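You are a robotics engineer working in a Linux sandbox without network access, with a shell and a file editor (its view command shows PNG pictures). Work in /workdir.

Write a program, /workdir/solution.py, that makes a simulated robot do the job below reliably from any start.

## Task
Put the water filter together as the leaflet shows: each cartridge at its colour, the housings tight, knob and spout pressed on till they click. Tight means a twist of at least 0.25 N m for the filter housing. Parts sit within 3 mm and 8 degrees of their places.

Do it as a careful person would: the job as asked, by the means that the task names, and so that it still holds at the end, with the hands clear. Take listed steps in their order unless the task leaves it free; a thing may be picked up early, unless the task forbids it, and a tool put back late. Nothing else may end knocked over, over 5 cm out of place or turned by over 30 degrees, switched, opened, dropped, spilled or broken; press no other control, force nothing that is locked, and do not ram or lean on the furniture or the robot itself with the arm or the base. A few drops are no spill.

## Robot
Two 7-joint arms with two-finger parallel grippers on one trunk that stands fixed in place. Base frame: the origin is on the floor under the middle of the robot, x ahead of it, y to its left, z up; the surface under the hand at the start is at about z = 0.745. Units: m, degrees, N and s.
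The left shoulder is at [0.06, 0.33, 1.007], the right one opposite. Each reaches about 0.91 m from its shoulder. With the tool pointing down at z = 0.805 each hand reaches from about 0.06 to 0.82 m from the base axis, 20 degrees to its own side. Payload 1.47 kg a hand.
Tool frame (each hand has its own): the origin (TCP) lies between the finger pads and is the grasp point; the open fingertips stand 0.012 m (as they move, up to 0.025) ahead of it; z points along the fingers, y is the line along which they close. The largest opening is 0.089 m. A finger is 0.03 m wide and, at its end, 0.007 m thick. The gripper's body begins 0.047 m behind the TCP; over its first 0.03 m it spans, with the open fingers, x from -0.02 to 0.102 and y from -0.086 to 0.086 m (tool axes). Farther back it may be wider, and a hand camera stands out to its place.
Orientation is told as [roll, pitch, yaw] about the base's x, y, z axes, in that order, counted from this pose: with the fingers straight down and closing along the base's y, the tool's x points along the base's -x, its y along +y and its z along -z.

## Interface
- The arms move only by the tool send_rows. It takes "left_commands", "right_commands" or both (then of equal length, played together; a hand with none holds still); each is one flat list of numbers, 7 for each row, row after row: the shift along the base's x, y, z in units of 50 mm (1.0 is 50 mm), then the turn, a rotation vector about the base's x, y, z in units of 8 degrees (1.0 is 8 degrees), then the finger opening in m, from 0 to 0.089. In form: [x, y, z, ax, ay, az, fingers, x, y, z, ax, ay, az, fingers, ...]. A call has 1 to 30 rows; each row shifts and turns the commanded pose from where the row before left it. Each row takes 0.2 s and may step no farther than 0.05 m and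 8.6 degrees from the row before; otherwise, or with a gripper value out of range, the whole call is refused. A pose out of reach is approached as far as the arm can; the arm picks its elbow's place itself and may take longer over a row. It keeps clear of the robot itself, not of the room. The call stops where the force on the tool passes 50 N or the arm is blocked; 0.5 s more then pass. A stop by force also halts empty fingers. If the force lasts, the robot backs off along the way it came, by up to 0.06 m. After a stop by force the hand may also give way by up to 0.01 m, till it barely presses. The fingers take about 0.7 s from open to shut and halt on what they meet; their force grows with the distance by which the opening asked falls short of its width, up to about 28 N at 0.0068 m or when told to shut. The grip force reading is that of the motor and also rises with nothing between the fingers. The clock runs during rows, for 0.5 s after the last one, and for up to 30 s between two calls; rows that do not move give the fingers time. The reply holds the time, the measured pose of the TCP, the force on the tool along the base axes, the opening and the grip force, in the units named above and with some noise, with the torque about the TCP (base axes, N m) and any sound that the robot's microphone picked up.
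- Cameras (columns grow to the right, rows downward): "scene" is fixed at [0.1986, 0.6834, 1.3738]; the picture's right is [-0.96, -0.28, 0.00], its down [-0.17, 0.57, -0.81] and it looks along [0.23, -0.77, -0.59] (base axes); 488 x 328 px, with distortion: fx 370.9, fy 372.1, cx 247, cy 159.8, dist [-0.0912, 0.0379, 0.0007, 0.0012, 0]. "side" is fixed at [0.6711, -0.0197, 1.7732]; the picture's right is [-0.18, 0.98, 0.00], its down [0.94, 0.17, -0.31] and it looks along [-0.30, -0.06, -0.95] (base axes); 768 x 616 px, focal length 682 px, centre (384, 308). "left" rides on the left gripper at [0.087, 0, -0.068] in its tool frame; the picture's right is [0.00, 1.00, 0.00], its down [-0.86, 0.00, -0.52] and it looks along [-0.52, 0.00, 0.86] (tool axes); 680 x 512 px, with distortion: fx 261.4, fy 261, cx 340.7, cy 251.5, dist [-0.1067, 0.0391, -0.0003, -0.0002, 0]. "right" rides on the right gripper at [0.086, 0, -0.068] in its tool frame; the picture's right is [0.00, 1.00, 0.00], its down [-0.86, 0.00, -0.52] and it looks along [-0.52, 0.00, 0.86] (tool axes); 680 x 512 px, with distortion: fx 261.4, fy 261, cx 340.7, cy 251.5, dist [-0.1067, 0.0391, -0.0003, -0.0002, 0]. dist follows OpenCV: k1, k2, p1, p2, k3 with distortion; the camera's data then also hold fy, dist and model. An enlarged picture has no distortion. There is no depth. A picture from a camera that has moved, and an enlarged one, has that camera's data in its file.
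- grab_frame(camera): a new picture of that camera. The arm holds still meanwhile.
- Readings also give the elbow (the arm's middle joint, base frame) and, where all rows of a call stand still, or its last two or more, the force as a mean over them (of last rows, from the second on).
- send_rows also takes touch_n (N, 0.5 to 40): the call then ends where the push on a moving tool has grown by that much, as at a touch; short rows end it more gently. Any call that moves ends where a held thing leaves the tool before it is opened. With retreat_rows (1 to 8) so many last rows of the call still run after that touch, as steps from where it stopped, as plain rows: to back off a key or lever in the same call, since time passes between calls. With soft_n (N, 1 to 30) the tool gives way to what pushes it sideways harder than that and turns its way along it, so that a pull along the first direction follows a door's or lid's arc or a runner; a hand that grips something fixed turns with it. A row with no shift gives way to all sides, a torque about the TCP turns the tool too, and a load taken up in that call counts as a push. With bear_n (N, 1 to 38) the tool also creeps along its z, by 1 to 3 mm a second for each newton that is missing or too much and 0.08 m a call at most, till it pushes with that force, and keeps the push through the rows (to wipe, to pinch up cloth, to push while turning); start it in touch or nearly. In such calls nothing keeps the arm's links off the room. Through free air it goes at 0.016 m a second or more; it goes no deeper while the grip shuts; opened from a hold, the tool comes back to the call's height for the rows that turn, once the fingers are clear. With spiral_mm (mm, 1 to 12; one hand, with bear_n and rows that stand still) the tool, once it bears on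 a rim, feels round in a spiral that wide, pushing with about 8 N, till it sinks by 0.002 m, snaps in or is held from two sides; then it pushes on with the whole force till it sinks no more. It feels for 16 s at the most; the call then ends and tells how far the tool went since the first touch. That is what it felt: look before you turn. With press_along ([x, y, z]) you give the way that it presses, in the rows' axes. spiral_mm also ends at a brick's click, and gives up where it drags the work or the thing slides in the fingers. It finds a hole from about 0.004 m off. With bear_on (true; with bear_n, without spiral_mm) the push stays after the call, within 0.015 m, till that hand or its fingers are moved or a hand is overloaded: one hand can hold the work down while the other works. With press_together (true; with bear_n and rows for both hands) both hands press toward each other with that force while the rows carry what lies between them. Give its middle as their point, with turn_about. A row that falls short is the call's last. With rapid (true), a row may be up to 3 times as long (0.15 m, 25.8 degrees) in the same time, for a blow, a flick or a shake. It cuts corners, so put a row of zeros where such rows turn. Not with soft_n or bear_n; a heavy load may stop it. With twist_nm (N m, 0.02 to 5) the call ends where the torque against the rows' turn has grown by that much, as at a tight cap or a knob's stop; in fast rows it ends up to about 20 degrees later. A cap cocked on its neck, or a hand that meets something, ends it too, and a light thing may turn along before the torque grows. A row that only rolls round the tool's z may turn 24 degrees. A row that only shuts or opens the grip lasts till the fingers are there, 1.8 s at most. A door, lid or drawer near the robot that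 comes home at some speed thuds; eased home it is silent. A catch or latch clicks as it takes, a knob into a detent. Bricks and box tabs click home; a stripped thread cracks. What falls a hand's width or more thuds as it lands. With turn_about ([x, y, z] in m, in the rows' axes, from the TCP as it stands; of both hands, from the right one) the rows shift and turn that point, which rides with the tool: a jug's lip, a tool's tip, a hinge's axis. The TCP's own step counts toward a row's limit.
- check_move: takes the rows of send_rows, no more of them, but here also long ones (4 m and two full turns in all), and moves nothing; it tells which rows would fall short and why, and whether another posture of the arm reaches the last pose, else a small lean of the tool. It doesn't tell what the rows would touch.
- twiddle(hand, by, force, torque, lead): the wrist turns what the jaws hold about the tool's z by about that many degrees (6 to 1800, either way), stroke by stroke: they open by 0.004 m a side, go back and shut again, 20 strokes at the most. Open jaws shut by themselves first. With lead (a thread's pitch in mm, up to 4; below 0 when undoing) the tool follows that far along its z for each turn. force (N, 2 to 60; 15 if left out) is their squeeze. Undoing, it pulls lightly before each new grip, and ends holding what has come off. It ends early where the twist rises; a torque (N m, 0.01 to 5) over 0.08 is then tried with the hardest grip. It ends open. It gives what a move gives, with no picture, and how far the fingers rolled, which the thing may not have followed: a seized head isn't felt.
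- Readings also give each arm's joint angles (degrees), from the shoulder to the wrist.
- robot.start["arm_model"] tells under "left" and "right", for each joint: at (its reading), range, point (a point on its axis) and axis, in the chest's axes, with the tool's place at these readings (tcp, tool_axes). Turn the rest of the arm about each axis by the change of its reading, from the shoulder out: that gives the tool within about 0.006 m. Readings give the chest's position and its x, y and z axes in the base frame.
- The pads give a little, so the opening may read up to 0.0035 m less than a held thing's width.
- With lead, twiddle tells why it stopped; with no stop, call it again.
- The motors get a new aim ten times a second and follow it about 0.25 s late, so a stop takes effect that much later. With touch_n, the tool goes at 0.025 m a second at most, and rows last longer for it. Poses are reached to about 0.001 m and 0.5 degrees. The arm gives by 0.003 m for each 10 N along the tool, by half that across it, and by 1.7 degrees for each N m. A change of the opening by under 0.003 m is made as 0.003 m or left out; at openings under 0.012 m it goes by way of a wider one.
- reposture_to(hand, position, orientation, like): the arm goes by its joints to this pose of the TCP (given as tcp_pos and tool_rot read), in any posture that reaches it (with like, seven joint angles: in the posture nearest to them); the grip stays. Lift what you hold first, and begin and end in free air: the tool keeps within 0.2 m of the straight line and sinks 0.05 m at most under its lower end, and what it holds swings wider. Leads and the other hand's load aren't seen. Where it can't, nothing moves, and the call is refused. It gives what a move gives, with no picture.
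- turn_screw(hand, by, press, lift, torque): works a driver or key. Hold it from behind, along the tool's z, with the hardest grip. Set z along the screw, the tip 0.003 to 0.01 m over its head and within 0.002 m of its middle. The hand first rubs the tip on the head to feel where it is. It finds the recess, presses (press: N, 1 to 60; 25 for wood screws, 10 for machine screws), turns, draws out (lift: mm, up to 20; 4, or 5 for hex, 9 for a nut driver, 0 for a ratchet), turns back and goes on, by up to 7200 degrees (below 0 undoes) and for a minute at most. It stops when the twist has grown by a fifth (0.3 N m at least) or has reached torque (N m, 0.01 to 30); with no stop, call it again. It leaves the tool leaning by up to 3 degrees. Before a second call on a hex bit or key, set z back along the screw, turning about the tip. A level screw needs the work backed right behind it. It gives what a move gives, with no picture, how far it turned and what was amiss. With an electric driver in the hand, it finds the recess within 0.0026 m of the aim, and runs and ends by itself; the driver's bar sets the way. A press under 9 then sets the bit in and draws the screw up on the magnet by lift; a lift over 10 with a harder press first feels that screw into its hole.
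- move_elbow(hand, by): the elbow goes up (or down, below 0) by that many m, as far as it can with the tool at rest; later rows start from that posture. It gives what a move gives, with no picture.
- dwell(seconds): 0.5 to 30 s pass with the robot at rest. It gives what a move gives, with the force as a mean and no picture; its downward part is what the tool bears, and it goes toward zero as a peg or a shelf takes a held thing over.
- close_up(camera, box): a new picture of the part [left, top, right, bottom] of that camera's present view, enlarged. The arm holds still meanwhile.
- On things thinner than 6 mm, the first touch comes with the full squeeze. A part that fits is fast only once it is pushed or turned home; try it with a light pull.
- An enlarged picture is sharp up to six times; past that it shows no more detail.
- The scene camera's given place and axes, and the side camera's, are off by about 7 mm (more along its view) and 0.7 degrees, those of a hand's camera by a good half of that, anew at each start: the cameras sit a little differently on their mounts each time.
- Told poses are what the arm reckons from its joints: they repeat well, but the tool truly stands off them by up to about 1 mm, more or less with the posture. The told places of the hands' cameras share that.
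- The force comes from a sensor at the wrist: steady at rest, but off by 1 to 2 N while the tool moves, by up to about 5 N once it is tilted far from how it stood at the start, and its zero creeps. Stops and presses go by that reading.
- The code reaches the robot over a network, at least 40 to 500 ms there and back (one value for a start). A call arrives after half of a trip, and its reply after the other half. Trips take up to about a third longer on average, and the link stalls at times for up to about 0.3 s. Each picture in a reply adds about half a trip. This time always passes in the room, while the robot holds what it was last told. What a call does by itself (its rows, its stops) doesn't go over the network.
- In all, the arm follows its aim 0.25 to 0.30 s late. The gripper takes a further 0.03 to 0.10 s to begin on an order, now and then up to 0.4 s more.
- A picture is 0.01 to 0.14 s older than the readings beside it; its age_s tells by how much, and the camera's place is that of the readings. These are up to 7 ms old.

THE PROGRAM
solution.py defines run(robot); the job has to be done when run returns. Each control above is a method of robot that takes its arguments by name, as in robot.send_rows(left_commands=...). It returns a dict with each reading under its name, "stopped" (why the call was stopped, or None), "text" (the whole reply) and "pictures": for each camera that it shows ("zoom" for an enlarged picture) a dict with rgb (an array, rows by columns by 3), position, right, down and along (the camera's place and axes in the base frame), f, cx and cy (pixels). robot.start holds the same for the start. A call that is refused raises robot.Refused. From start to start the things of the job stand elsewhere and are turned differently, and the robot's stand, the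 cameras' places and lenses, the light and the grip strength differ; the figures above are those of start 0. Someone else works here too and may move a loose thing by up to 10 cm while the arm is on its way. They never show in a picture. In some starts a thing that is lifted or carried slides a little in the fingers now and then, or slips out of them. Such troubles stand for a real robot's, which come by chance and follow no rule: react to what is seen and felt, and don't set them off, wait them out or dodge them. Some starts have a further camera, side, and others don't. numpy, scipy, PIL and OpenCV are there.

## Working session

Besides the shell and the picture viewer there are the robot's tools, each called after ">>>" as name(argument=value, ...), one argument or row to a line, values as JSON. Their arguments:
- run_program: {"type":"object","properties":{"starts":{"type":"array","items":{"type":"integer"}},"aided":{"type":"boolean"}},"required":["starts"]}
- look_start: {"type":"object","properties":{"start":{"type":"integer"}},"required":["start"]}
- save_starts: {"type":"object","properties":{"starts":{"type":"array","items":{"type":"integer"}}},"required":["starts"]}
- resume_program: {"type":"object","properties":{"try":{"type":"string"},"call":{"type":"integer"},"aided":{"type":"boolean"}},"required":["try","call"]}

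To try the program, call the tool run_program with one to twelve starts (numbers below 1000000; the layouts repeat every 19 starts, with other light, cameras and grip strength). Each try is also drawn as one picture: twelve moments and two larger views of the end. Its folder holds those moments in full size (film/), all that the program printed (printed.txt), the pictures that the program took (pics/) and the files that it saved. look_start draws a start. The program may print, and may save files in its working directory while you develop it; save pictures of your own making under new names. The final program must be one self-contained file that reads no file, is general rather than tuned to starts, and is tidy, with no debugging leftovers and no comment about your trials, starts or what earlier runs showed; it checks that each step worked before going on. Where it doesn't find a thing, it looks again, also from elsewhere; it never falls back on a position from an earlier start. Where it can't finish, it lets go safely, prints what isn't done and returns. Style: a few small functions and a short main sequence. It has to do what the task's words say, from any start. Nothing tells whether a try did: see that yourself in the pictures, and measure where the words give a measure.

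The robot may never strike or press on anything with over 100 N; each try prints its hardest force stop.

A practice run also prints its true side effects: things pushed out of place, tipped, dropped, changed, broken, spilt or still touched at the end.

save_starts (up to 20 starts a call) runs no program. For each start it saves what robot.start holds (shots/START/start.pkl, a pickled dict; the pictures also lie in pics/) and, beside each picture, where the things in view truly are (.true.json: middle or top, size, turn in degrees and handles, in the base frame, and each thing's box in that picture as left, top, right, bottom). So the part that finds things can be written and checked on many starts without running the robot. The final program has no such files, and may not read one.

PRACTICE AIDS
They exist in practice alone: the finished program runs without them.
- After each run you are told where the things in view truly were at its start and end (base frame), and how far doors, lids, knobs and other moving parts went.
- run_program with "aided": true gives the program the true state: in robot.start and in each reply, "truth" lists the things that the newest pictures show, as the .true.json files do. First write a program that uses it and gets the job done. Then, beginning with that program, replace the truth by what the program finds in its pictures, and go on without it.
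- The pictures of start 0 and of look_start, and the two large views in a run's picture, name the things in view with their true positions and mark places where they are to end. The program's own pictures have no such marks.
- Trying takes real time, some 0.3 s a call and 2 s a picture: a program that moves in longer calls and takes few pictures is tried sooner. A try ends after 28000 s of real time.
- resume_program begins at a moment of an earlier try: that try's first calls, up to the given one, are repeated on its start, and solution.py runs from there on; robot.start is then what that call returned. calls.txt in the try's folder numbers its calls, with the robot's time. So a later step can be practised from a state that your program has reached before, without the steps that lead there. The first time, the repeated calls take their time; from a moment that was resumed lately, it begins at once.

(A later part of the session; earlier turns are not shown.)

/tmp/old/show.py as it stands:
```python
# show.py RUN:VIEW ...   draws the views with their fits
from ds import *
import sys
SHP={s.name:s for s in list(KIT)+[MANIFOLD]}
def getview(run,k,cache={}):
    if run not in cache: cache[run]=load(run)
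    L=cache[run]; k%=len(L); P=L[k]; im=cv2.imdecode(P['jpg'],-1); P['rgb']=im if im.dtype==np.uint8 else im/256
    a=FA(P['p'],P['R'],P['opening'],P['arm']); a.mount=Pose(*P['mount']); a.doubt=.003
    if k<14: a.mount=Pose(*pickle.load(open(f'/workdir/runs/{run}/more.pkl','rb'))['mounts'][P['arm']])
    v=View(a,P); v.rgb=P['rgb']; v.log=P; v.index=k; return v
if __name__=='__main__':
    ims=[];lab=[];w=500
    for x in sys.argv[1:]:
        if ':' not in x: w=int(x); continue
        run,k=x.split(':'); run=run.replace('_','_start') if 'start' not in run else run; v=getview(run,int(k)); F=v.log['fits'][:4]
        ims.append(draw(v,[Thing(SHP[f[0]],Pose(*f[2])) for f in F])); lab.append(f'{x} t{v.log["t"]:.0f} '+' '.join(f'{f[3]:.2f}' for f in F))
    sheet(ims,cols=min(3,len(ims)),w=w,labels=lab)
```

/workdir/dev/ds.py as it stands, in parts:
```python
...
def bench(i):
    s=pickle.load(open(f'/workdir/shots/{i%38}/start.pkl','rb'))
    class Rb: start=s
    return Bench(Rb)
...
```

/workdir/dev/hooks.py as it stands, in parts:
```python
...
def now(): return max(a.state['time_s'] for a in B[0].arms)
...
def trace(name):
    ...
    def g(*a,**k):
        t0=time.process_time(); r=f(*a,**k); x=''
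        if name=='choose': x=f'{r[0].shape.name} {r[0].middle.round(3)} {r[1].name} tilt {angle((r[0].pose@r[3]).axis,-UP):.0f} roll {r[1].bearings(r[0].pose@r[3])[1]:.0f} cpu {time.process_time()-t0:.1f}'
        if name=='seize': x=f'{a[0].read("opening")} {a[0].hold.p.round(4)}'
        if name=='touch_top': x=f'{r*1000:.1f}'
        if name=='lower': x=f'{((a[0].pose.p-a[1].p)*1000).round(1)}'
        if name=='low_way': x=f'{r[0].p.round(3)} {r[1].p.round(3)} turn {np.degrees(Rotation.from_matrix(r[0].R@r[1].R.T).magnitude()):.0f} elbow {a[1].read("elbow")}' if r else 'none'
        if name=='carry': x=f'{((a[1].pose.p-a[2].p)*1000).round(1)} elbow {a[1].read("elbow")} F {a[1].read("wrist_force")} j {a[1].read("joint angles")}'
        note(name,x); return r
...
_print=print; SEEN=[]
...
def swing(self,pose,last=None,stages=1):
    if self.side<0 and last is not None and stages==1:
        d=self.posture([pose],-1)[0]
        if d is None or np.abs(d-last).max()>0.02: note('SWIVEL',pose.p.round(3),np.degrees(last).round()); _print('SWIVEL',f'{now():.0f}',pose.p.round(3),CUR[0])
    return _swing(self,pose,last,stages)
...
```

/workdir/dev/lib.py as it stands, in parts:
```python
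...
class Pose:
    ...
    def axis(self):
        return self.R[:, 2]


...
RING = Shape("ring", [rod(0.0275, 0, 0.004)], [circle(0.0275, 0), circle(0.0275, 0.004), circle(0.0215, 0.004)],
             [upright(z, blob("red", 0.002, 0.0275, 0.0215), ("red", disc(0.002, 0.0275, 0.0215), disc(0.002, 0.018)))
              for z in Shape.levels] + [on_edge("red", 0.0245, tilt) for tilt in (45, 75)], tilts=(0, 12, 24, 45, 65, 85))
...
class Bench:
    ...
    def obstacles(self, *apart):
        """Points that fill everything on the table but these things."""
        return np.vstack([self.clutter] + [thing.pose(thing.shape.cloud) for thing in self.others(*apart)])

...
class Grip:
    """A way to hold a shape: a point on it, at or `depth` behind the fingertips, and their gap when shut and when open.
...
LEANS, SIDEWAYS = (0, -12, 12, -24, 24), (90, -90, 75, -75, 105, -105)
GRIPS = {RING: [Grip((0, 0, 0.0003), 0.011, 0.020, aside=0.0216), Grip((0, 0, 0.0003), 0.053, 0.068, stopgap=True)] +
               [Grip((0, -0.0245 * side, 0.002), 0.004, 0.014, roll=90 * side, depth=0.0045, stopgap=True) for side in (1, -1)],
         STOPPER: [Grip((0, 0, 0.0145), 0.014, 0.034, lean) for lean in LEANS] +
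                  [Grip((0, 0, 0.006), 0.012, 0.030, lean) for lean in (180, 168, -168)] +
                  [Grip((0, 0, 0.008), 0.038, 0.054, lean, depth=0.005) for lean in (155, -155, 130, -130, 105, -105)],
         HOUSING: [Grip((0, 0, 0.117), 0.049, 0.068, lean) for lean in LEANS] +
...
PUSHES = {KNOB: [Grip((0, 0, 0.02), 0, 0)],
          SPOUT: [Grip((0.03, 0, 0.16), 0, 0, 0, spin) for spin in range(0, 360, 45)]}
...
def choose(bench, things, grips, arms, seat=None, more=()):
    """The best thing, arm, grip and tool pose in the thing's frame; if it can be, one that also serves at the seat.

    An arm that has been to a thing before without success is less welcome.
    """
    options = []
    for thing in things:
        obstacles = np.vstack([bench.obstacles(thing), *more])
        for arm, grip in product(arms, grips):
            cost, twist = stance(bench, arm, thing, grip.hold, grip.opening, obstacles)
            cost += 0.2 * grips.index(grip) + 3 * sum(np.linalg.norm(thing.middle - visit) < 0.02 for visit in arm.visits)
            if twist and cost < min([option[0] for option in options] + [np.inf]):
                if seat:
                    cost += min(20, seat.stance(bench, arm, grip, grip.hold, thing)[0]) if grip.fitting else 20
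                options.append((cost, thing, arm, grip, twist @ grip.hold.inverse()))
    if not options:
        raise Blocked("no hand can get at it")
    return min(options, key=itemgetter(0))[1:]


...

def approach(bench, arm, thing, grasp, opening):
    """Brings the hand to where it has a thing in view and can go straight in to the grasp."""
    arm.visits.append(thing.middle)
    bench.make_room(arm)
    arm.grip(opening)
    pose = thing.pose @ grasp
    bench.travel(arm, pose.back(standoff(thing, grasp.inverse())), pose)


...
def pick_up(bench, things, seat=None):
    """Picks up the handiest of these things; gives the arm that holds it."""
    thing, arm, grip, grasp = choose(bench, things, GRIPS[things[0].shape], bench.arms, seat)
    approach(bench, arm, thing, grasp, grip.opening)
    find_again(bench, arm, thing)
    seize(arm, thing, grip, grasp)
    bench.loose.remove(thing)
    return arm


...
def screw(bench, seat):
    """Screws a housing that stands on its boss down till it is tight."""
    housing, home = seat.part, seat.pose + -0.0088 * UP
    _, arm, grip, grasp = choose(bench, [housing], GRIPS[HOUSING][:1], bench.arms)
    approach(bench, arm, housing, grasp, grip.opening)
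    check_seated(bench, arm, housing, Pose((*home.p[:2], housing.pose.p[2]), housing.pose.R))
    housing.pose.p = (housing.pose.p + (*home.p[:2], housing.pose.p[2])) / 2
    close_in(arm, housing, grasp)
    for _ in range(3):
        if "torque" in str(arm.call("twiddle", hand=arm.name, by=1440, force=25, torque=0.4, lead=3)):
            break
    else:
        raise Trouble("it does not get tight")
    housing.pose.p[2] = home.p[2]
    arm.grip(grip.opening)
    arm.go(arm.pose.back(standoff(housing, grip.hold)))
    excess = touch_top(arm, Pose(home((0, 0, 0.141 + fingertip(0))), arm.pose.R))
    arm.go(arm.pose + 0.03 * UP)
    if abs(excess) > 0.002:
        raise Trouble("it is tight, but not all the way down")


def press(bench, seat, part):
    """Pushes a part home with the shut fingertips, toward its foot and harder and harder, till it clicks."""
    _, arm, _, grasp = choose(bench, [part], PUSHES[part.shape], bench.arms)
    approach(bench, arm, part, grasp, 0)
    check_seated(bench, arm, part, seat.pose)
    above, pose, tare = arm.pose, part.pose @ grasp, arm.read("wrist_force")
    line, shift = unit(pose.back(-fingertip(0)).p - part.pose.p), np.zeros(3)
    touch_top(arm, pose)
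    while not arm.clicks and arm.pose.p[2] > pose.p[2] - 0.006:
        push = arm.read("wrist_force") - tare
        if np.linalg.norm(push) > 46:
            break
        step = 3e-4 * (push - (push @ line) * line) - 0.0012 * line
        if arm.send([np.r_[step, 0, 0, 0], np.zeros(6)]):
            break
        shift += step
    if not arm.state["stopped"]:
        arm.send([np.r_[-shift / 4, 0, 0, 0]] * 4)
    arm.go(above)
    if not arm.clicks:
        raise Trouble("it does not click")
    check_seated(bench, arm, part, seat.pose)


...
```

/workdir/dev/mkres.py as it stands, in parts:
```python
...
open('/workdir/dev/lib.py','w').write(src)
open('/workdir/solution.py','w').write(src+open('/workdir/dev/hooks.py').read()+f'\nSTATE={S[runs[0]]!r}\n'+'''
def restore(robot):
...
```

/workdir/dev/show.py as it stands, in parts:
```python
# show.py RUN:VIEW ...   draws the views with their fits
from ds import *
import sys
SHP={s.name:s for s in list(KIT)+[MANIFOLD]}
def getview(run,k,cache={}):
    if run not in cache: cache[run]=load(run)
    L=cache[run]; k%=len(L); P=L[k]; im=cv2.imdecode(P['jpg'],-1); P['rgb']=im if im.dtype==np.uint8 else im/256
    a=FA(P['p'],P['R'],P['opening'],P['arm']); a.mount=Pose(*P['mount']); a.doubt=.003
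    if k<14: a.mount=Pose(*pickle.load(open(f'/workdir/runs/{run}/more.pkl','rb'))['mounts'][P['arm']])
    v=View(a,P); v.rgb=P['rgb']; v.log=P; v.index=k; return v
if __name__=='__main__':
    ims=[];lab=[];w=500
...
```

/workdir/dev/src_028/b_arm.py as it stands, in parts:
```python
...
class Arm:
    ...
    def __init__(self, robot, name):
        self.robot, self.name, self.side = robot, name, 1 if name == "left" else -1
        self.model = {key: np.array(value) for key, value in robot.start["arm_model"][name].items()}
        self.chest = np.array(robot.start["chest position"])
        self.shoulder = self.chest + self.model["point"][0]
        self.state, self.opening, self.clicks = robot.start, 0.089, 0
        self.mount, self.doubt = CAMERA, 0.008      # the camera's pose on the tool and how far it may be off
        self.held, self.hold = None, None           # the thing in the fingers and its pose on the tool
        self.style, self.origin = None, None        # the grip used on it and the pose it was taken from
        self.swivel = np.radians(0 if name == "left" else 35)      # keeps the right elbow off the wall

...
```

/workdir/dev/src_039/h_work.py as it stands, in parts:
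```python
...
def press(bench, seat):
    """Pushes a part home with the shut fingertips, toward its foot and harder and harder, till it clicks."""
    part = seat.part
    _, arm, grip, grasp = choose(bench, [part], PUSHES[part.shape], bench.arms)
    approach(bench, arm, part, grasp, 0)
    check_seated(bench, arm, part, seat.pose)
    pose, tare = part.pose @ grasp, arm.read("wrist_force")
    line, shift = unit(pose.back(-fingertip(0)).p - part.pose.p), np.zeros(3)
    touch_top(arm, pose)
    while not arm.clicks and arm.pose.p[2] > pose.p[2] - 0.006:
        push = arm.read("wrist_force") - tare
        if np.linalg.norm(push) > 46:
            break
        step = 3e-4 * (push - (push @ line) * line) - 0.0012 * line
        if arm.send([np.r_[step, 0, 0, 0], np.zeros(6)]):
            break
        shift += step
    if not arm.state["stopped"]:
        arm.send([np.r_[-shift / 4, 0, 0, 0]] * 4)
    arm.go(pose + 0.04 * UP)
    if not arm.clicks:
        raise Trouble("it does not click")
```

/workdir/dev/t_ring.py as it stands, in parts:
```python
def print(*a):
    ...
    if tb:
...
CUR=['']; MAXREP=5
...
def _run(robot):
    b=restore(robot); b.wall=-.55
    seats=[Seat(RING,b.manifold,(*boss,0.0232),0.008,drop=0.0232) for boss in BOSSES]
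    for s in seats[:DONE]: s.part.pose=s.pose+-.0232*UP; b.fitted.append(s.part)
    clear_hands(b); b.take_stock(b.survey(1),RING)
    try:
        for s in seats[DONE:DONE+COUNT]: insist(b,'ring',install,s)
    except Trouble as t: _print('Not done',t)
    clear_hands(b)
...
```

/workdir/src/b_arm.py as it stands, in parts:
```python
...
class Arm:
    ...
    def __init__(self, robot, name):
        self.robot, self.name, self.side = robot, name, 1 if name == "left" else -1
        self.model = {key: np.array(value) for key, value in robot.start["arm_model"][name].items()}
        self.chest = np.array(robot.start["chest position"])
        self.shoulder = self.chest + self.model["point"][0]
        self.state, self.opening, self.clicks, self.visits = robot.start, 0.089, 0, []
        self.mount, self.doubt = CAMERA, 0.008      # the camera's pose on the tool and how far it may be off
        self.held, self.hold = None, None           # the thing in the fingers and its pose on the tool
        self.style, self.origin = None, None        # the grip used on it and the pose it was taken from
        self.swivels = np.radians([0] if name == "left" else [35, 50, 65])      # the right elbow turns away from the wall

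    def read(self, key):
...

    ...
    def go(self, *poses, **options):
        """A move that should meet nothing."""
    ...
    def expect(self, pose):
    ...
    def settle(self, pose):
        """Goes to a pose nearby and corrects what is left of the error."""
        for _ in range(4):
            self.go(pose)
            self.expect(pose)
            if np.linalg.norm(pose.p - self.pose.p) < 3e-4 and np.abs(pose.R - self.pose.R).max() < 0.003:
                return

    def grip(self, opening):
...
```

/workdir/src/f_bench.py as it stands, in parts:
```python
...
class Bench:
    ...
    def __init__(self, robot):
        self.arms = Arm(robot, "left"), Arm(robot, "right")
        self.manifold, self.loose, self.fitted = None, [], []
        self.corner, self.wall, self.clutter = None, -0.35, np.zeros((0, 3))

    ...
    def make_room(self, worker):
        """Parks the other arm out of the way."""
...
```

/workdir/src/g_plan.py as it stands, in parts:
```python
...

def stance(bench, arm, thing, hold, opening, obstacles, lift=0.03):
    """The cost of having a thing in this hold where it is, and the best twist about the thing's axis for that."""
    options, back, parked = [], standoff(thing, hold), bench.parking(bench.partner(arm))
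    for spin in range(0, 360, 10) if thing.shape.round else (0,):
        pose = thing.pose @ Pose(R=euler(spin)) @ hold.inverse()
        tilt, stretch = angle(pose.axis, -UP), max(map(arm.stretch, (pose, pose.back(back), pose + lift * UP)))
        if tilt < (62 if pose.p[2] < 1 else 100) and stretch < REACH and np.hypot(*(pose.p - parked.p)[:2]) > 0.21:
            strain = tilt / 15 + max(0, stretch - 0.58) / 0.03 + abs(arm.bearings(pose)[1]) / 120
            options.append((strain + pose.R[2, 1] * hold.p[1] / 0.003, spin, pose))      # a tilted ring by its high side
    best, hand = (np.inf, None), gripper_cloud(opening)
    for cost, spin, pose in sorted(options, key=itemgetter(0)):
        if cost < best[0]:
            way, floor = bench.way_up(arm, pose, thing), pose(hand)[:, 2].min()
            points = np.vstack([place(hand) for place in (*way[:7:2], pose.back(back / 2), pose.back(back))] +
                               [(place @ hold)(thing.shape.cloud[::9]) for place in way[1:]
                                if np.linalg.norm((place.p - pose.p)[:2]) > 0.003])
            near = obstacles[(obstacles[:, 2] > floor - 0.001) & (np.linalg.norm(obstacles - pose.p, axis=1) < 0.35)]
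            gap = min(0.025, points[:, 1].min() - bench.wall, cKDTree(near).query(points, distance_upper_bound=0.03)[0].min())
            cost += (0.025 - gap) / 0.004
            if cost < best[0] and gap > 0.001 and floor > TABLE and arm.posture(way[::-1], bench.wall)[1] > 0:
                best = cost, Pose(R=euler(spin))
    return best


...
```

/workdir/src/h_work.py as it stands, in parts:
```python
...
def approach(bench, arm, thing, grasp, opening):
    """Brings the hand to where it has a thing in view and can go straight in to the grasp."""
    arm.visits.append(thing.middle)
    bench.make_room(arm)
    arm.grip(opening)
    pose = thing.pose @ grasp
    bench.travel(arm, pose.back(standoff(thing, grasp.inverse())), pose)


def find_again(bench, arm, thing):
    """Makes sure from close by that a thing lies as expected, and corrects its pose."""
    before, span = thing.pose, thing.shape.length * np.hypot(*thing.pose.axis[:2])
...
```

```bash
cd /workdir; python - <<'E'
def sub(f,a,b):
    s=open(f).read(); assert s.count(a)==1,(f,a,s.count(a)); open(f,'w').write(s.replace(a,b))
sub('src/f_bench.py','self.manifold, self.loose, self.fitted = None, [], []','self.manifold, self.loose, self.fitted, self.tried = None, [], [], []')
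sub('src/g_plan.py','''def stance(bench, arm, thing, hold, opening, obstacles, lift=0.03):
    """The cost of having a thing in this hold where it is, and the best twist about the thing's axis for that."""
''','''def likeness(pose, other):
    """How much two tool poses put the fingers in the same places, from 0 to 1."""
    return max(0, 0.4 + 0.6 * abs(pose.R[:, 1] @ other.R[:, 1]) - np.linalg.norm(pose.p - other.p) / 0.05)


def stance(bench, arm, thing, hold, opening, obstacles, lift=0.03):
    """The cost of having a thing in this hold where it is, and the best twist about the thing's axis for that.

    A tilted ring is best taken by its high side, and a grasp that has been tried before is less welcome.
    """
''')
sub('src/g_plan.py','''            options.append((strain + pose.R[2, 1] * hold.p[1] / 0.003, spin, pose))      # a tilted ring by its high side
''','''            doubt = pose.R[2, 1] * hold.p[1] / 0.003 + 4 * sum(likeness(pose, other) for other in bench.tried)
            options.append((strain + doubt, spin, pose))
''')
sub('src/h_work.py','''    arm.visits.append(thing.middle)
    bench.make_room(arm)
    arm.grip(opening)
    pose = thing.pose @ grasp
''','''    pose = thing.pose @ grasp
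    arm.visits.append(thing.middle)
    bench.tried.append(pose)
    bench.make_room(arm)
    arm.grip(opening)
''')
E
sed -i 's/^DONE,COUNT=.*/DONE,COUNT=2,1/; s/b.wall=-.55/b.wall=-.42/' dev/t_ring.py; python dev/mkres.py 066_start97 t_ring; python -c "import solution"; grep -n " 43[0-9]\.[0-9] s" runs/066_start97/calls.txt
```

```text
192:192 430.5 s send_rows
193:193 432.4 s send_rows
194:194 433.3 s send_rows
195:195 436.0 s send_rows
196:196 436.9 s send_rows
197:197 438.1 s send_rows
198:198 439.4 s reposture_to
```

>>> resume_program(
  try="066_start97",
  call=195,
)

```text
start 97: the program ran to its end; ended at 1325 s after 362 calls; force stops 0; side effects: none; picture: runs/067_start97/film.png
truly, at the start (base frame, m): seal ring middle [0.438, 0.182, 0.758], turned 12.0 degrees; sediment cartridge middle [0.726, 0.267, 0.792], turned 109.0 degrees; cartridge stopper middle [0.747, 0.142, 0.757], turned 113.0 degrees; seal ring middle [0.456, 0.097, 0.758], turned 12.0 degrees; carbon cartridge middle [0.572, 0.34, 0.792], turned 105.0 degrees; cartridge stopper middle [0.423, 0.341, 0.757], turned 7.0 degrees; seal ring middle [0.474, 0.012, 0.758], turned 12.0 degrees; ceramic cartridge middle [0.594, 0.249, 0.792], turned -42.0 degrees; cartridge stopper middle [0.614, 0.45, 0.757], turned -140.0 degrees; filter housing middle [0.686, -0.196, 0.771], turned 177.0 degrees; filter housing middle [0.686, -0.364, 0.771], turned -71.0 degrees; filter housing middle [0.542, -0.247, 0.771], turned -179.0 degrees; swan spout middle [0.753, 0.028, 0.835], turned -52.0 degrees; tap knob middle [0.494, -0.112, 0.755], turned 51.0 degrees; seal rest middle [0.456, 0.097, 0.75], turned -78.0 degrees; ribbed roller middle [0.455, 0.51, 0.765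], turned -90.0 degrees
truly, at the end (base frame, m): seal ring middle [0.575, 0.17, 0.777], turned -26.0 degrees; sediment cartridge middle [0.726, 0.267, 0.792], turned 109.0 degrees; cartridge stopper middle [0.747, 0.142, 0.757], turned 113.0 degrees; seal ring middle [0.575, 0.084, 0.777], turned 9.0 degrees; carbon cartridge middle [0.572, 0.34, 0.792], turned 105.0 degrees; cartridge stopper middle [0.423, 0.341, 0.757], turned 7.0 degrees; seal ring middle [0.489, -0.016, 0.756], turned 25.0 degrees; ceramic cartridge middle [0.594, 0.249, 0.792], turned -42.0 degrees; cartridge stopper middle [0.614, 0.45, 0.757], turned -140.0 degrees; filter housing middle [0.686, -0.196, 0.771], turned 177.0 degrees; filter housing middle [0.686, -0.364, 0.771], turned -71.0 degrees; filter housing middle [0.542, -0.247, 0.771], turned -179.0 degrees; swan spout middle [0.753, 0.028, 0.835], turned -52.0 degrees; tap knob middle [0.494, -0.112, 0.755], turned 51.0 degrees; seal rest middle [0.458, 0.091, 0.75], turned -79.0 degrees; ribbed roller middle [0.455, 0.51, 0.765], turned -90.0 degrees
SWIVEL 495 [ 0.28  -0.238  1.12 ] 
566 Trouble with the ring: the fingers did not close on it take>pick_up>seize | ring-0.09
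SWIVEL 628 [ 0.28  -0.238  1.12 ] ring-0.09
694 Trouble with the ring: the fingers did not close on it take>pick_up>seize | ring-0.09
SWIVEL 757 [ 0.28  -0.238  1.12 ] ring-0.09
817 Trouble with the ring: the arm met something on the way in take>pick_up>seize>close_in | ring-0.09
SWIVEL 880 [ 0.28  -0.238  1.12 ] ring-0.09
948 Trouble with the ring: the arm met something on the way in take>pick_up>seize>close_in | ring-0.09
SWIVEL 1009 [ 0.28  -0.238  1.12 ] ring-0.09
1080 Trouble with the ring: the arm met something on the way in take>pick_up>seize>close_in | ring-0.09
SWIVEL 1141 [ 0.28  -0.238  1.12 ] ring-0.09
1198 Trouble with the ring: the left arm does not get to [ 0.51 -0.    0.79] take>pick_up>seize>close_in>settle>expect | ring-0.09
SWIVEL 1258 [ 0.28  -0.238  1.12 ] ring-0.09
1322 Trouble with the ring: the arm met something on the way in take>pick_up>seize>close_in | ring-0.09
Not done the ring and all that comes after it
```

```bash
cd /workdir; grep -v "stock\|=====\|SWIVEL\|spout" runs/067_start97/notes.txt | cut -c1-200; cd dev; python show.py $(grep "fit find_again" ../runs/067_start97/notes.txt | sed 's/.*find_again v\([0-9]*\).*/067_97:\1/' | head -6) 560
```

```text
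495 c30   fit examine v6 ring 0.82 d [-0.2  1.2 -4.6] r [  4.7  14.1 -16.6] at [ 0.4968 -0.0076  0.7514] tilt 15
520 c40 choose ring [ 0.497 -0.008  0.754] right tilt 15 roll 30 cpu 3.2
556 c46   fit find_again v10 ring 0.75 d [ 0.2 -0.1  0. ] r [-0.  -0.  -1.6] at [ 0.497  -0.0078  0.752 ] tilt 15
562 c51    r send_rows {'touch_n': 5} [ 0.4844 -0.002   0.7867] F [-0.8  0.1  0.2] o 0.0199  
564 c52    r send_rows {'touch_n': 5} [ 0.4856 -0.0011  0.7844] F [-1.6  0.6  2. ] o 0.0196 stopped in row 4 (right hand): the force on the tool changed by as much as was asked; the commanded pose now
566 c54 ##### Trouble with the ring: the fingers did not close on it take>pick_up>seize
628 c85   fit examine v17 ring 0.86 d [ 0.   1.7 -1. ] r [-11.3   5.7 -49.9] at [ 0.4971 -0.0061  0.751 ] tilt 14
655 c95 choose ring [ 0.497 -0.006  0.754] left tilt 14 roll 36 cpu 3.2
684 c99   fit find_again v21 ring 0.84 d [ 1.1 -1.1  0. ] r [-0.  -0.  -0.3] at [ 0.4981 -0.0072  0.7518] tilt 14
691 c104    l send_rows {'touch_n': 5} [0.5043 0.0109 0.7833] F [ 0.1 -0.3 -0.4] o 0.0199  
692 c105    l send_rows {'touch_n': 5} [0.5045 0.0105 0.7803] F [ 0.1 -0.4  2.1] o 0.0199  
694 c107 ##### Trouble with the ring: the fingers did not close on it take>pick_up>seize
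757 c138   fit examine v28 ring 0.85 d [-10.8  -9.    1.5] r [ 5.6 -3.4 33.6] at [ 0.4873 -0.0162  0.7532] tilt 14
782 c148 choose ring [ 0.488 -0.016  0.753] right tilt 14 roll 103 cpu 2.3
813 c154   fit find_again v32 ring 0.76 d [0.3 0.2 0. ] r [0.  0.  1.2] at [ 0.4876 -0.0161  0.7515] tilt 14
816 c156    r send_rows {'touch_n': 5} [ 0.4801 -0.034   0.7848] F [-0.8  0.2  3.7] o 0.0199  
817 c157    r send_rows {'touch_n': 5} [ 0.4802 -0.0339  0.7848] F [-1.2 -0.2  2.4] o 0.0196 stopped in row 4 (right hand): the force on the tool changed by as much as was asked; the commanded pose no
817 c157 ##### Trouble with the ring: the arm met something on the way in take>pick_up>seize>close_in
880 c188   fit examine v39 ring 0.85 d [-0.2 -0.1  1.5] r [ 0.2 -0.2  0.2] at [ 0.4874 -0.0161  0.753 ] tilt 14
907 c198 choose ring [ 0.488 -0.016  0.753] left tilt 14 roll -145 cpu 3.2
940 c202   fit find_again v43 ring 0.76 d [1.1 0.6 0. ] r [-0.  -0.  -1.9] at [ 0.4885 -0.0156  0.7514] tilt 14
946 c207    l send_rows {'touch_n': 5} [ 0.4922 -0.0403  0.7798] F [ 0.7 -0.4  1.2] o 0.0199  
948 c208    l send_rows {'touch_n': 5} [ 0.4922 -0.0395  0.7799] F [-0.2  0.1  1.3] o 0.0199 stopped in row 3 (left hand): the force on the tool changed by as much as was asked; the commanded pose now
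948 c208 ##### Trouble with the ring: the arm met something on the way in take>pick_up>seize>close_in
1009 c239   fit examine v50 ring 0.84 d [-1.3 -0.3  1.2] r [ 7.2 -3.1 34. ] at [ 0.4872 -0.0158  0.7526] tilt 13
1037 c249 choose ring [ 0.488 -0.016  0.753] right tilt 13 roll 25 cpu 2.7
1074 c255   fit find_again v54 ring 0.72 d [-1.4 -1.1  0. ] r [0.  0.  2.8] at [ 0.4858 -0.0169  0.7514] tilt 13
1079 c259    r send_rows {'touch_n': 5} [ 0.4737 -0.0094  0.7855] F [-0.6  0.2  0.4] o 0.0199  
1080 c260    r send_rows {'touch_n': 5} [ 0.4749 -0.0093  0.7849] F [-1.   0.6  1.3] o 0.0196 stopped in row 4 (right hand): the force on the tool changed by as much as was asked; the commanded pose n
1080 c260 ##### Trouble with the ring: the arm met something on the way in take>pick_up>seize>close_in
1141 c291   fit examine v61 ring 0.90 d [2.1 0.9 1.5] r [-19.2   7.2 -88.7] at [ 0.4879 -0.016   0.7529] tilt 13
1168 c301 choose ring [ 0.488 -0.016  0.753] left tilt 13 roll -4 cpu 2.7
1196 c305   fit find_again v65 ring 0.64 d [-1.7 -0.3  0. ] r [0.  0.  2.8] at [ 0.4862 -0.0164  0.7513] tilt 13
1198 c306    l send_rows {} [ 0.5136 -0.0027  0.8021] F [ 1.5  3.3 16.9] o 0.0208  
1198 c306 ##### Trouble with the ring: the left arm does not get to [ 0.51 -0.    0.79] take>pick_up>seize>close_in>settle>expect
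1258 c337   fit examine v72 ring 0.86 d [1.5 0.5 1.2] r [ 0.5 -0.  -0.8] at [ 0.4877 -0.0158  0.7525] tilt 13
1283 c347 choose ring [ 0.488 -0.016  0.753] right tilt 13 roll 101 cpu 2.8
1314 c353   fit find_again v76 ring 0.77 d [0.7 0.  0. ] r [ 0.   0.  -8.9] at [ 0.4884 -0.0158  0.7514] tilt 13
1320 c358    r send_rows {'touch_n': 5} [ 0.4776 -0.0319  0.7847] F [-1.6  0.1  3.6] o 0.0196  
1322 c359    r send_rows {'touch_n': 5} [ 0.478  -0.031   0.7844] F [-1.7 -0.2  2.3] o 0.0196 stopped in row 4 (right hand): the force on the tool changed by as much as was asked; the commanded pose n
1322 c359 ##### Trouble with the ring: the arm met something on the way in take>pick_up>seize>close_in
```

View /workdir/view/m1.png

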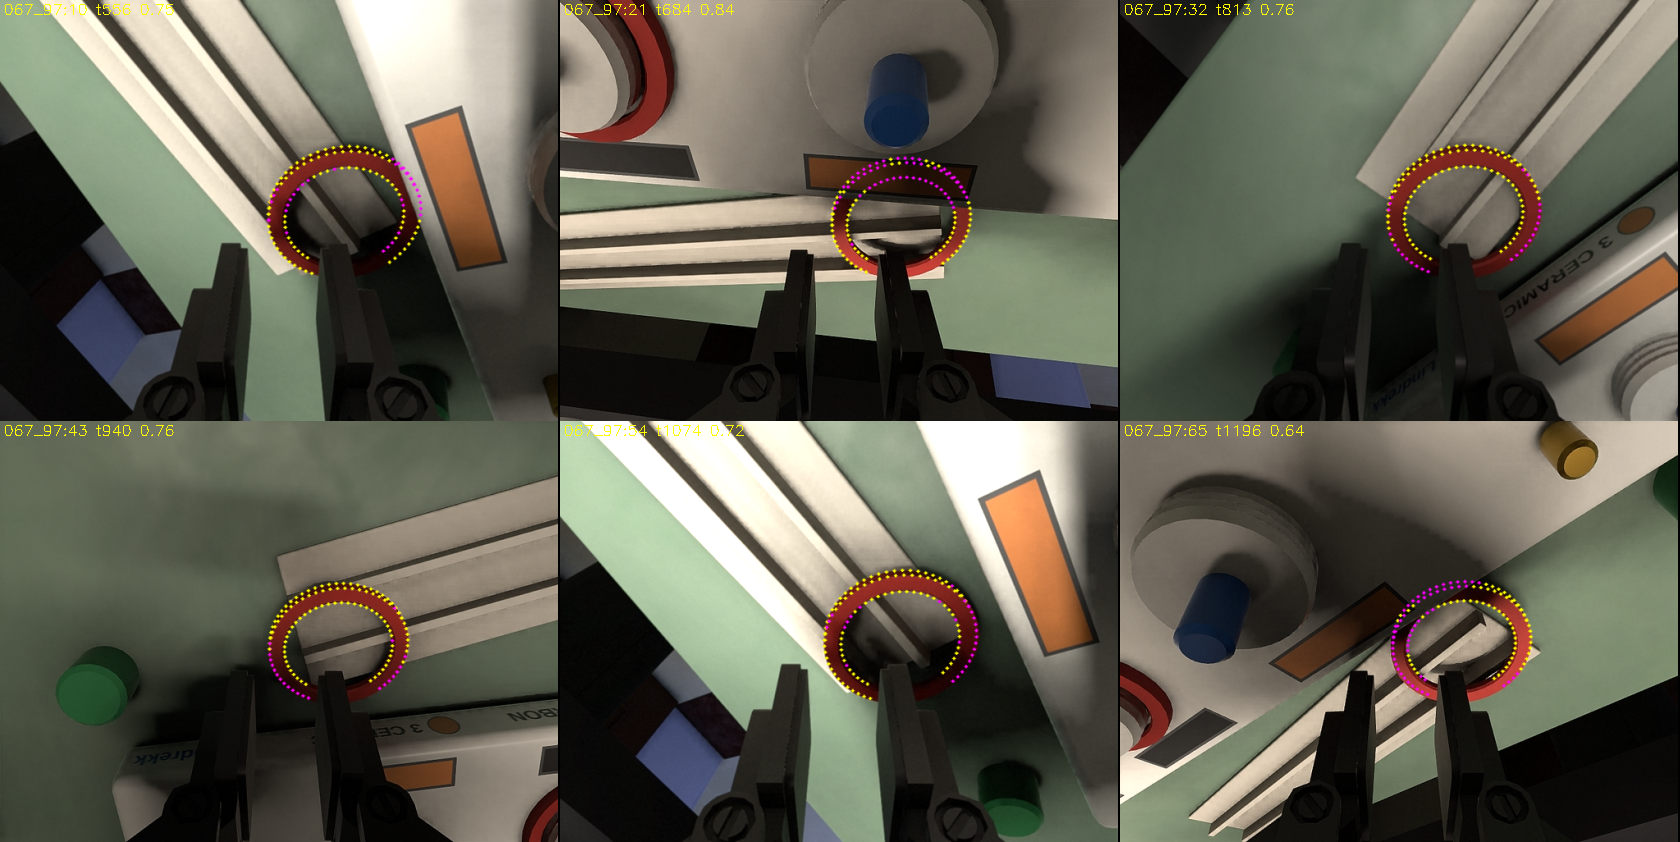

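```bash
cd /workdir; python - <<'E'
def sub(f,a,b,n=1):
    s=open(f).read(); assert s.count(a)==n,(f,a,s.count(a)); open(f,'w').write(s.replace(a,b))
sub('src/f_bench.py','self.fitted, self.tried = ','self.fitted, self.visits = ')
sub('src/b_arm.py','self.state, self.opening, self.clicks, self.visits = robot.start, 0.089, 0, []','self.state, self.opening, self.clicks = robot.start, 0.089, 0')
sub('src/b_arm.py','''            self.go(pose)
            self.expect(pose)''','''            self.go(pose, touch_n=10)
            self.expect(pose)''')
sub('src/g_plan.py','for other in bench.tried)','for *_, other in bench.visits)')
sub('src/g_plan.py','''    An arm that has been to a thing before without success is less welcome.''','''    An arm or a grip that has been tried on a thing before without success is less welcome.''')
sub('src/g_plan.py','''        obstacles = np.vstack([bench.obstacles(thing), *more])
''','''        obstacles = np.vstack([bench.obstacles(thing), *more])
        tried = [item for *means, place, _ in bench.visits if np.linalg.norm(thing.middle - place) < 0.02 for item in means]
''')
sub('src/g_plan.py','3 * sum(np.linalg.norm(thing.middle - visit) < 0.02 for visit in arm.visits)','3 * tried.count(arm) + 10 * tried.count(grip)')
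sub('src/g_plan.py','''GRIPS = {RING: [Grip((0, 0, 0.0003), 0.011, 0.020, aside=0.0216), Grip((0, 0, 0.0003), 0.053, 0.068, stopgap=True)] +
''','''GRIPS = {RING: [Grip((0, 0, 0.0003), 0.011, 0.020, aside=0.0216), Grip((0, 0, 0.0003), 0.053, 0.068, stopgap=True),
                Grip((0, -0.0216, -0.001), 0.011, 0.020, roll=14, stopgap=True)] +
''')
sub('src/h_work.py','def approach(bench, arm, thing, grasp, opening):','def approach(bench, arm, thing, grip, grasp):')
sub('src/h_work.py','''    arm.visits.append(thing.middle)
    bench.tried.append(pose)
    bench.make_room(arm)
    arm.grip(opening)
''','''    bench.visits.append((arm, grip, thing.middle, pose))
    bench.make_room(arm)
    arm.grip(grip.opening)
''')
sub('src/h_work.py','approach(bench, arm, thing, grasp, grip.opening)','approach(bench, arm, thing, grip, grasp)')
sub('src/h_work.py','approach(bench, arm, housing, grasp, grip.opening)','approach(bench, arm, housing, grip, grasp)')
sub('src/h_work.py','''    _, arm, _, grasp = choose(bench, [part], PUSHES[part.shape], bench.arms)
    approach(bench, arm, part, grasp, 0)''','''    _, arm, grip, grasp = choose(bench, [part], PUSHES[part.shape], bench.arms)
    approach(bench, arm, part, grip, grasp)''')
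sub('dev/hooks.py',"{r[1].name} tilt","{r[1].name} g{a[2].index(r[2])} tilt")
E
python dev/mkres.py 066_start97 t_ring; cd dev; python - <<'E'
from lib import *
for g in GRIPS[RING]: print(g.hold.p.round(4), g.hold((0,-0.0216,0)).round(4), g.hold.axis.round(2))
E
grep -n "RING = " -A4 ../src/e_parts.py
```

```text
[0.     0.0216 0.0252] [0.     0.     0.0252] [ 0.  0. -1.]
[0.     0.     0.0224] [ 0.     -0.0216  0.0224] [ 0.  0. -1.]
[0.     0.0212 0.0291] [0.     0.0002 0.0239] [ 0.    0.24 -0.97]
[ 0.     -0.002   0.0446] [ 0.    -0.002  0.023] [ 0.  1. -0.]
[0.     0.002  0.0446] [0.     0.002  0.0662] [ 0. -1. -0.]
59:RING = Shape("ring", [rod(0.0275, 0, 0.004)], [circle(0.0275, 0), circle(0.0275, 0.004), circle(0.0215, 0.004)],
60-             [upright(z, blob("red", 0.002, 0.0275, 0.0215), ("red", disc(0.002, 0.0275, 0.0215), disc(0.002, 0.018)))
61-              for z in Shape.levels] + [on_edge("red", 0.0245, tilt) for tilt in (45, 75)], tilts=(0, 12, 24, 45, 65, 85))
62-CARTRIDGES = {"white": cartridge("sediment cartridge", PALE, PALE),
63-              "black": cartridge("carbon cartridge", "black", "black grey"),
```

>>> resume_program(
  try="066_start97",
  call=195,
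)

```text
start 97: the program ran to its end; ended at 1074 s after 259 calls; force stops 0; side effects: none; picture: runs/068_start97/film.png
truly, at the start (base frame, m): seal ring middle [0.438, 0.182, 0.758], turned 12.0 degrees; sediment cartridge middle [0.726, 0.267, 0.792], turned 109.0 degrees; cartridge stopper middle [0.747, 0.142, 0.757], turned 113.0 degrees; seal ring middle [0.456, 0.097, 0.758], turned 12.0 degrees; carbon cartridge middle [0.572, 0.34, 0.792], turned 105.0 degrees; cartridge stopper middle [0.423, 0.341, 0.757], turned 7.0 degrees; seal ring middle [0.474, 0.012, 0.758], turned 12.0 degrees; ceramic cartridge middle [0.594, 0.249, 0.792], turned -42.0 degrees; cartridge stopper middle [0.614, 0.45, 0.757], turned -140.0 degrees; filter housing middle [0.686, -0.196, 0.771], turned 177.0 degrees; filter housing middle [0.686, -0.364, 0.771], turned -71.0 degrees; filter housing middle [0.542, -0.247, 0.771], turned -179.0 degrees; swan spout middle [0.753, 0.028, 0.835], turned -52.0 degrees; tap knob middle [0.494, -0.112, 0.755], turned 51.0 degrees; seal rest middle [0.456, 0.097, 0.75], turned -78.0 degrees; ribbed roller middle [0.455, 0.51, 0.765], turned -90.0 degrees
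truly, at the end (base frame, m): seal ring middle [0.575, 0.17, 0.777], turned -26.0 degrees; sediment cartridge middle [0.726, 0.267, 0.792], turned 109.0 degrees; cartridge stopper middle [0.747, 0.142, 0.757], turned 113.0 degrees; seal ring middle [0.575, 0.084, 0.777], turned 9.0 degrees; carbon cartridge middle [0.572, 0.34, 0.792], turned 105.0 degrees; cartridge stopper middle [0.423, 0.341, 0.757], turned 7.0 degrees; seal ring middle [0.575, 0.0, 0.777], turned -72.0 degrees; ceramic cartridge middle [0.594, 0.249, 0.792], turned -42.0 degrees; cartridge stopper middle [0.614, 0.45, 0.757], turned -140.0 degrees; filter housing middle [0.686, -0.196, 0.771], turned 177.0 degrees; filter housing middle [0.686, -0.364, 0.771], turned -71.0 degrees; filter housing middle [0.542, -0.247, 0.771], turned -179.0 degrees; swan spout middle [0.753, 0.028, 0.835], turned -52.0 degrees; tap knob middle [0.494, -0.112, 0.755], turned 51.0 degrees; seal rest middle [0.461, 0.091, 0.75], turned -79.0 degrees; spout stand middle [0.744, 0.04, 0.759], turned -52.0 degrees
SWIVEL 495 [ 0.28  -0.238  1.12 ] 
571 Trouble with the ring: the fingers did not close on it take>pick_up>seize | ring-0.09
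SWIVEL 636 [ 0.28  -0.238  1.12 ] ring-0.09
704 Trouble with the ring: the fingers did not close on it take>pick_up>seize | ring-0.09
SWIVEL 767 [ 0.28  -0.238  1.12 ] ring-0.09
834 Trouble with the ring: the arm met something on the way in take>pick_up>seize>close_in | ring-0.09
SWIVEL 895 [ 0.28  -0.238  1.12 ] ring-0.09
```

```bash
cd /workdir; grep -v "stock\|=====\|SWIVEL\|spout" runs/068_start97/notes.txt | cut -c1-200; cd dev; python show.py $(grep "fit find_again\|fit check_seated\|fit line_up.*ring" ../runs/068_start97/notes.txt | sed 's/.* v\([0-9]*\) ring.*/068_97:\1/' | tail -6) 560
```

```text
495 c30   fit examine v6 ring 0.83 d [-0.1  1.3 -4.8] r [ 8.5 12.  16.6] at [ 0.4971 -0.0074  0.7512] tilt 15
523 c40 choose ring [ 0.498 -0.008  0.754] right g0 tilt 15 roll 24 cpu 3.5
561 c46   fit find_again v10 ring 0.86 d [-0.3 -0.3  0. ] r [ 0.  -0.  -0.3] at [ 0.4968 -0.0078  0.752 ] tilt 15
568 c51    r send_rows {'touch_n': 5} [0.4855 0.0008 0.7872] F [-0.9  0.2  0.5] o 0.0199  
569 c52    r send_rows {'touch_n': 5} [0.4859 0.001  0.7845] F [-1.3  0.7  1.7] o 0.0196 stopped in row 4 (right hand): the force on the tool changed by as much as was asked; the commanded pose now l 
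571 c54 ##### Trouble with the ring: the fingers did not close on it take>pick_up>seize
636 c85   fit examine v17 ring 0.84 d [ 0.1  2.6 -1.8] r [ -7.5   5.2 -69.6] at [ 0.4968 -0.0052  0.7501] tilt 13
664 c95 choose ring [ 0.497 -0.006  0.753] left g0 tilt 13 roll 34 cpu 4.0
694 c99   fit find_again v21 ring 0.76 d [ 1.8 -1.5  0. ] r [ 0.  -0.   2.8] at [ 0.4987 -0.0067  0.7512] tilt 13
700 c104    l send_rows {'touch_n': 5} [0.5025 0.009  0.7853] F [-0.1 -0.1 -0.3] o 0.0199  
702 c105    l send_rows {'touch_n': 5} [0.5028 0.0092 0.7818] F [-0.2 -1.   2.7] o 0.0199  
704 c107 ##### Trouble with the ring: the fingers did not close on it take>pick_up>seize
767 c138   fit examine v28 ring 0.88 d [-11.8  -5.5   1.8] r [ 2.2 -1.9 49.7] at [ 0.4868 -0.0123  0.753 ] tilt 13
795 c148 choose ring [ 0.487 -0.012  0.753] right g0 tilt 13 roll 96 cpu 2.1
825 c154   fit find_again v32 ring 0.74 d [ 0.5 -0.3  0. ] r [ 0.   0.  -9.6] at [ 0.4873 -0.0126  0.7512] tilt 13
832 c159    r send_rows {'touch_n': 5} [ 0.4753 -0.0272  0.7851] F [-0.7 -0.4  4.1] o 0.0199  
834 c160    r send_rows {'touch_n': 5} [ 0.4758 -0.0271  0.7851] F [-1.5  0.2  1.7] o 0.0199 stopped in row 4 (right hand): the force on the tool changed by as much as was asked; the commanded pose no
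834 c160 ##### Trouble with the ring: the arm met something on the way in take>pick_up>seize>close_in
895 c191   fit examine v39 ring 0.85 d [-0.1 -0.1  2.1] r [-1.1  0.5  5.5] at [ 0.4873 -0.0127  0.7533] tilt 13
922 c201 choose ring [ 0.488 -0.013  0.753] left g2 tilt 1 roll 103 cpu 3.2
951 c205   fit find_again v43 ring 0.60 d [ 0.4 -2.2  0. ] r [0.  0.  5.9] at [ 0.4876 -0.0149  0.7512] tilt 13
958 c210    l send_rows {'touch_n': 5} [ 0.4668 -0.0065  0.785 ] F [0.2 0.  0. ] o 0.0199  
960 c211    l send_rows {'touch_n': 5} [ 0.4671 -0.0079  0.7809] F [-0.1 -0.7  1.8] o 0.0199  
961 c212 seize 0.0115 [0.0006 0.0216 0.0297]
984 c218    l send_rows {'touch_n': 3} [0.4805 0.2743 0.7963] F [ 0.  -0.2 -0.2] o 0.0115  
1004 c229   fit examine v44 ring 0.98 d [ -4.8   0.2 -16.7] r [ -36.4  -21.9 -114.2] at [0.4849 0.2702 0.7442] tilt 0
1004 c229 choose ring [0.485 0.27  0.747] left g0 tilt 0 roll 68 cpu 1.0
1030 c233   fit find_again v46 ring 0.93 d [-0.4  1.7  0. ] r [ 0. -0. -0.] at [0.4844 0.272  0.7452] tilt 0
1037 c238    l send_rows {'touch_n': 5} [0.4662 0.2826 0.7757] F [ 0.7 -0.2  0. ] o 0.0204  
1038 c239    l send_rows {'touch_n': 5} [0.4646 0.2829 0.7699] F [ 0.6 -0.6 -0.2] o 0.0204  
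1039 c240 seize 0.0112 [-0.      0.0226  0.0248]
1039 c240 low_way [0.465 0.283 0.879] [0.586 0.021 0.879] turn 91 elbow [0.1649 0.319  1.285 ]
1055 c242 carry [ 0.3  0.7 -0.2] elbow [0.2539 0.2521 1.219 ] F [ 0.5 -0.1  0.1] j [ 18.   34.8  15.7  89.3 -10.6  57.5   7.1]
1055 c243   fit line_up v47 ring 0.80 d [0.1 0.1 0. ] r [-1.1 -1.4 -0.1] at [0.5757 0.0018 0.826 ] tilt 2
1055 c243   fit line_up v47 manifold 0.86 d [ 0.5 -1.   0. ] r [ 0.   0.  -0.2] at [0.5755 0.085  0.775 ] tilt 0
1060 c248   fit line_up v48 ring 0.85 d [ 0.1 -0.   0.1] r [-0.3 -0.2 -0. ] at [5.754e-01 5.000e-04 8.263e-01] tilt 0
1060 c248   fit line_up v48 manifold 0.86 d [ 0.3 -1.   0. ] r [ 0.   0.  -0.3] at [0.5753 0.085  0.775 ] tilt 0
1068 c253    l send_rows {'touch_n': 3} [0.5873 0.0188 0.8229] F [ 0.5 -0.2  0. ] o 0.0112  
1071 c256   fit check_seated v49 ring 0.90 d [-0.2 -1.3  0. ] r [0. 0. 0.] at [ 5.75e-01 -3.00e-04  7.75e-01] tilt 0
1071 c256 put 
```

View /workdir/view/m1.png

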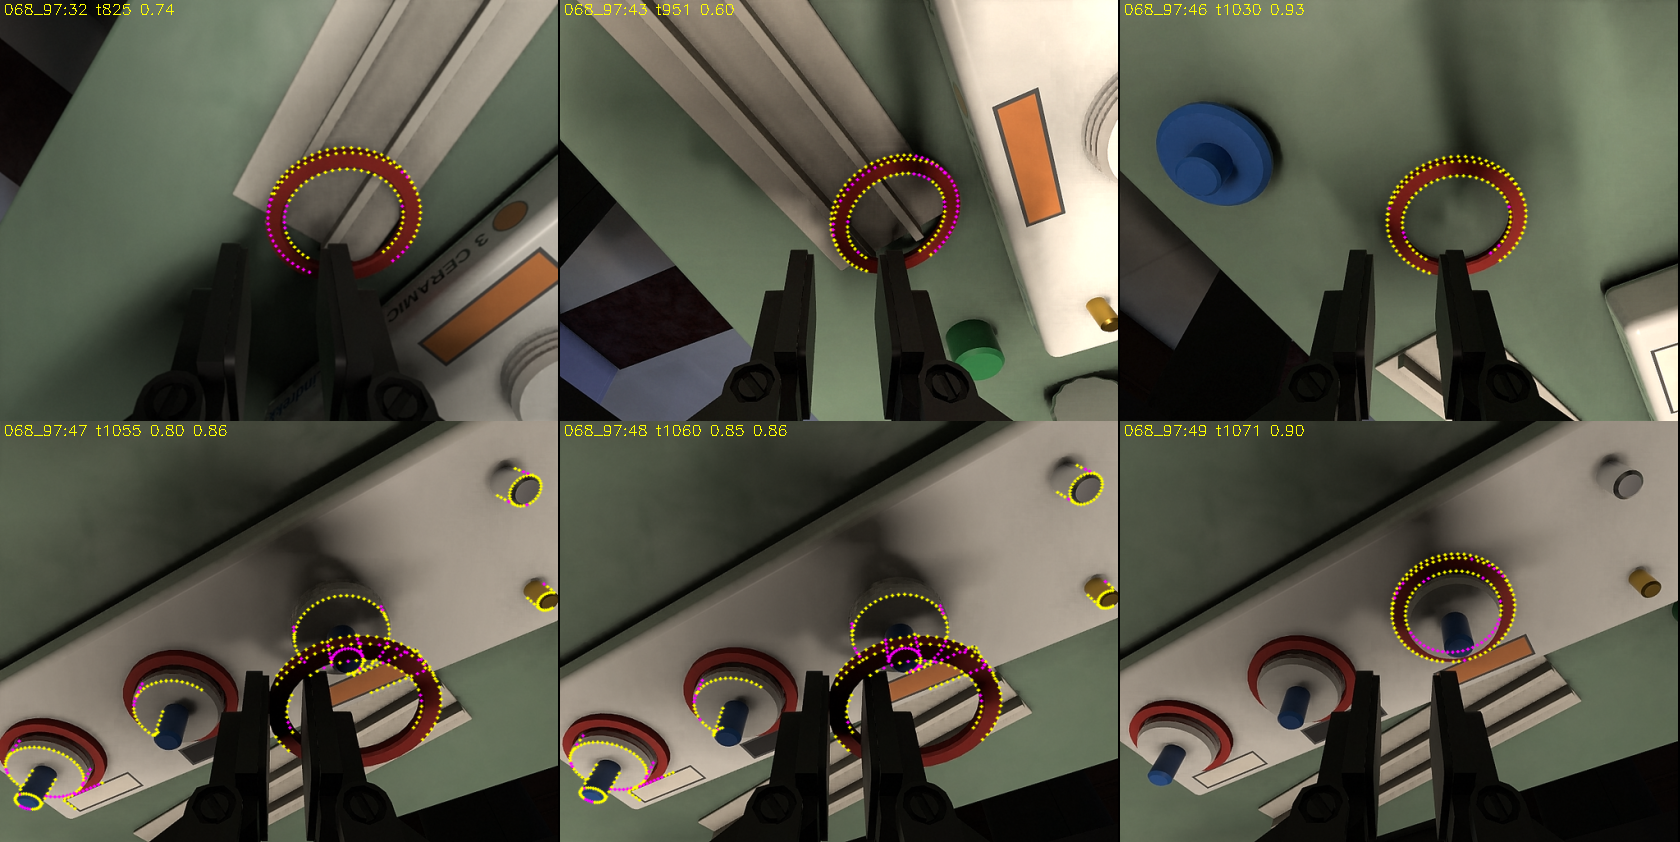

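```bash
cd /workdir; sed -i 's/10 \* tried.count(grip)/13 * tried.count(grip)/' src/g_plan.py; python - <<'E'
s=open('dev/hooks.py').read()
s=s.replace("""; _print('SWIVEL',f'{now():.0f}',pose.p.round(3),CUR[0])""","")
open('dev/hooks.py','w').write(s)
E
sh mk.sh t_main; awk 'length>128' src/*.py; rm -rf dev/src_069; cp -r src dev/src_069; grep -n "tried" src/*.py
```

```text
src/g_plan.py:52:    A tilted ring is best taken by its high side, and a grasp that has been tried before is less welcome.
src/g_plan.py:80:    An arm or a grip that has been tried on a thing before without success is less welcome.
src/g_plan.py:85:        tried = [item for *means, place, _ in bench.visits if np.linalg.norm(thing.middle - place) < 0.02 for item in means]
src/g_plan.py:88:            cost += 0.2 * grips.index(grip) + 3 * tried.count(arm) + 13 * tried.count(grip)
```

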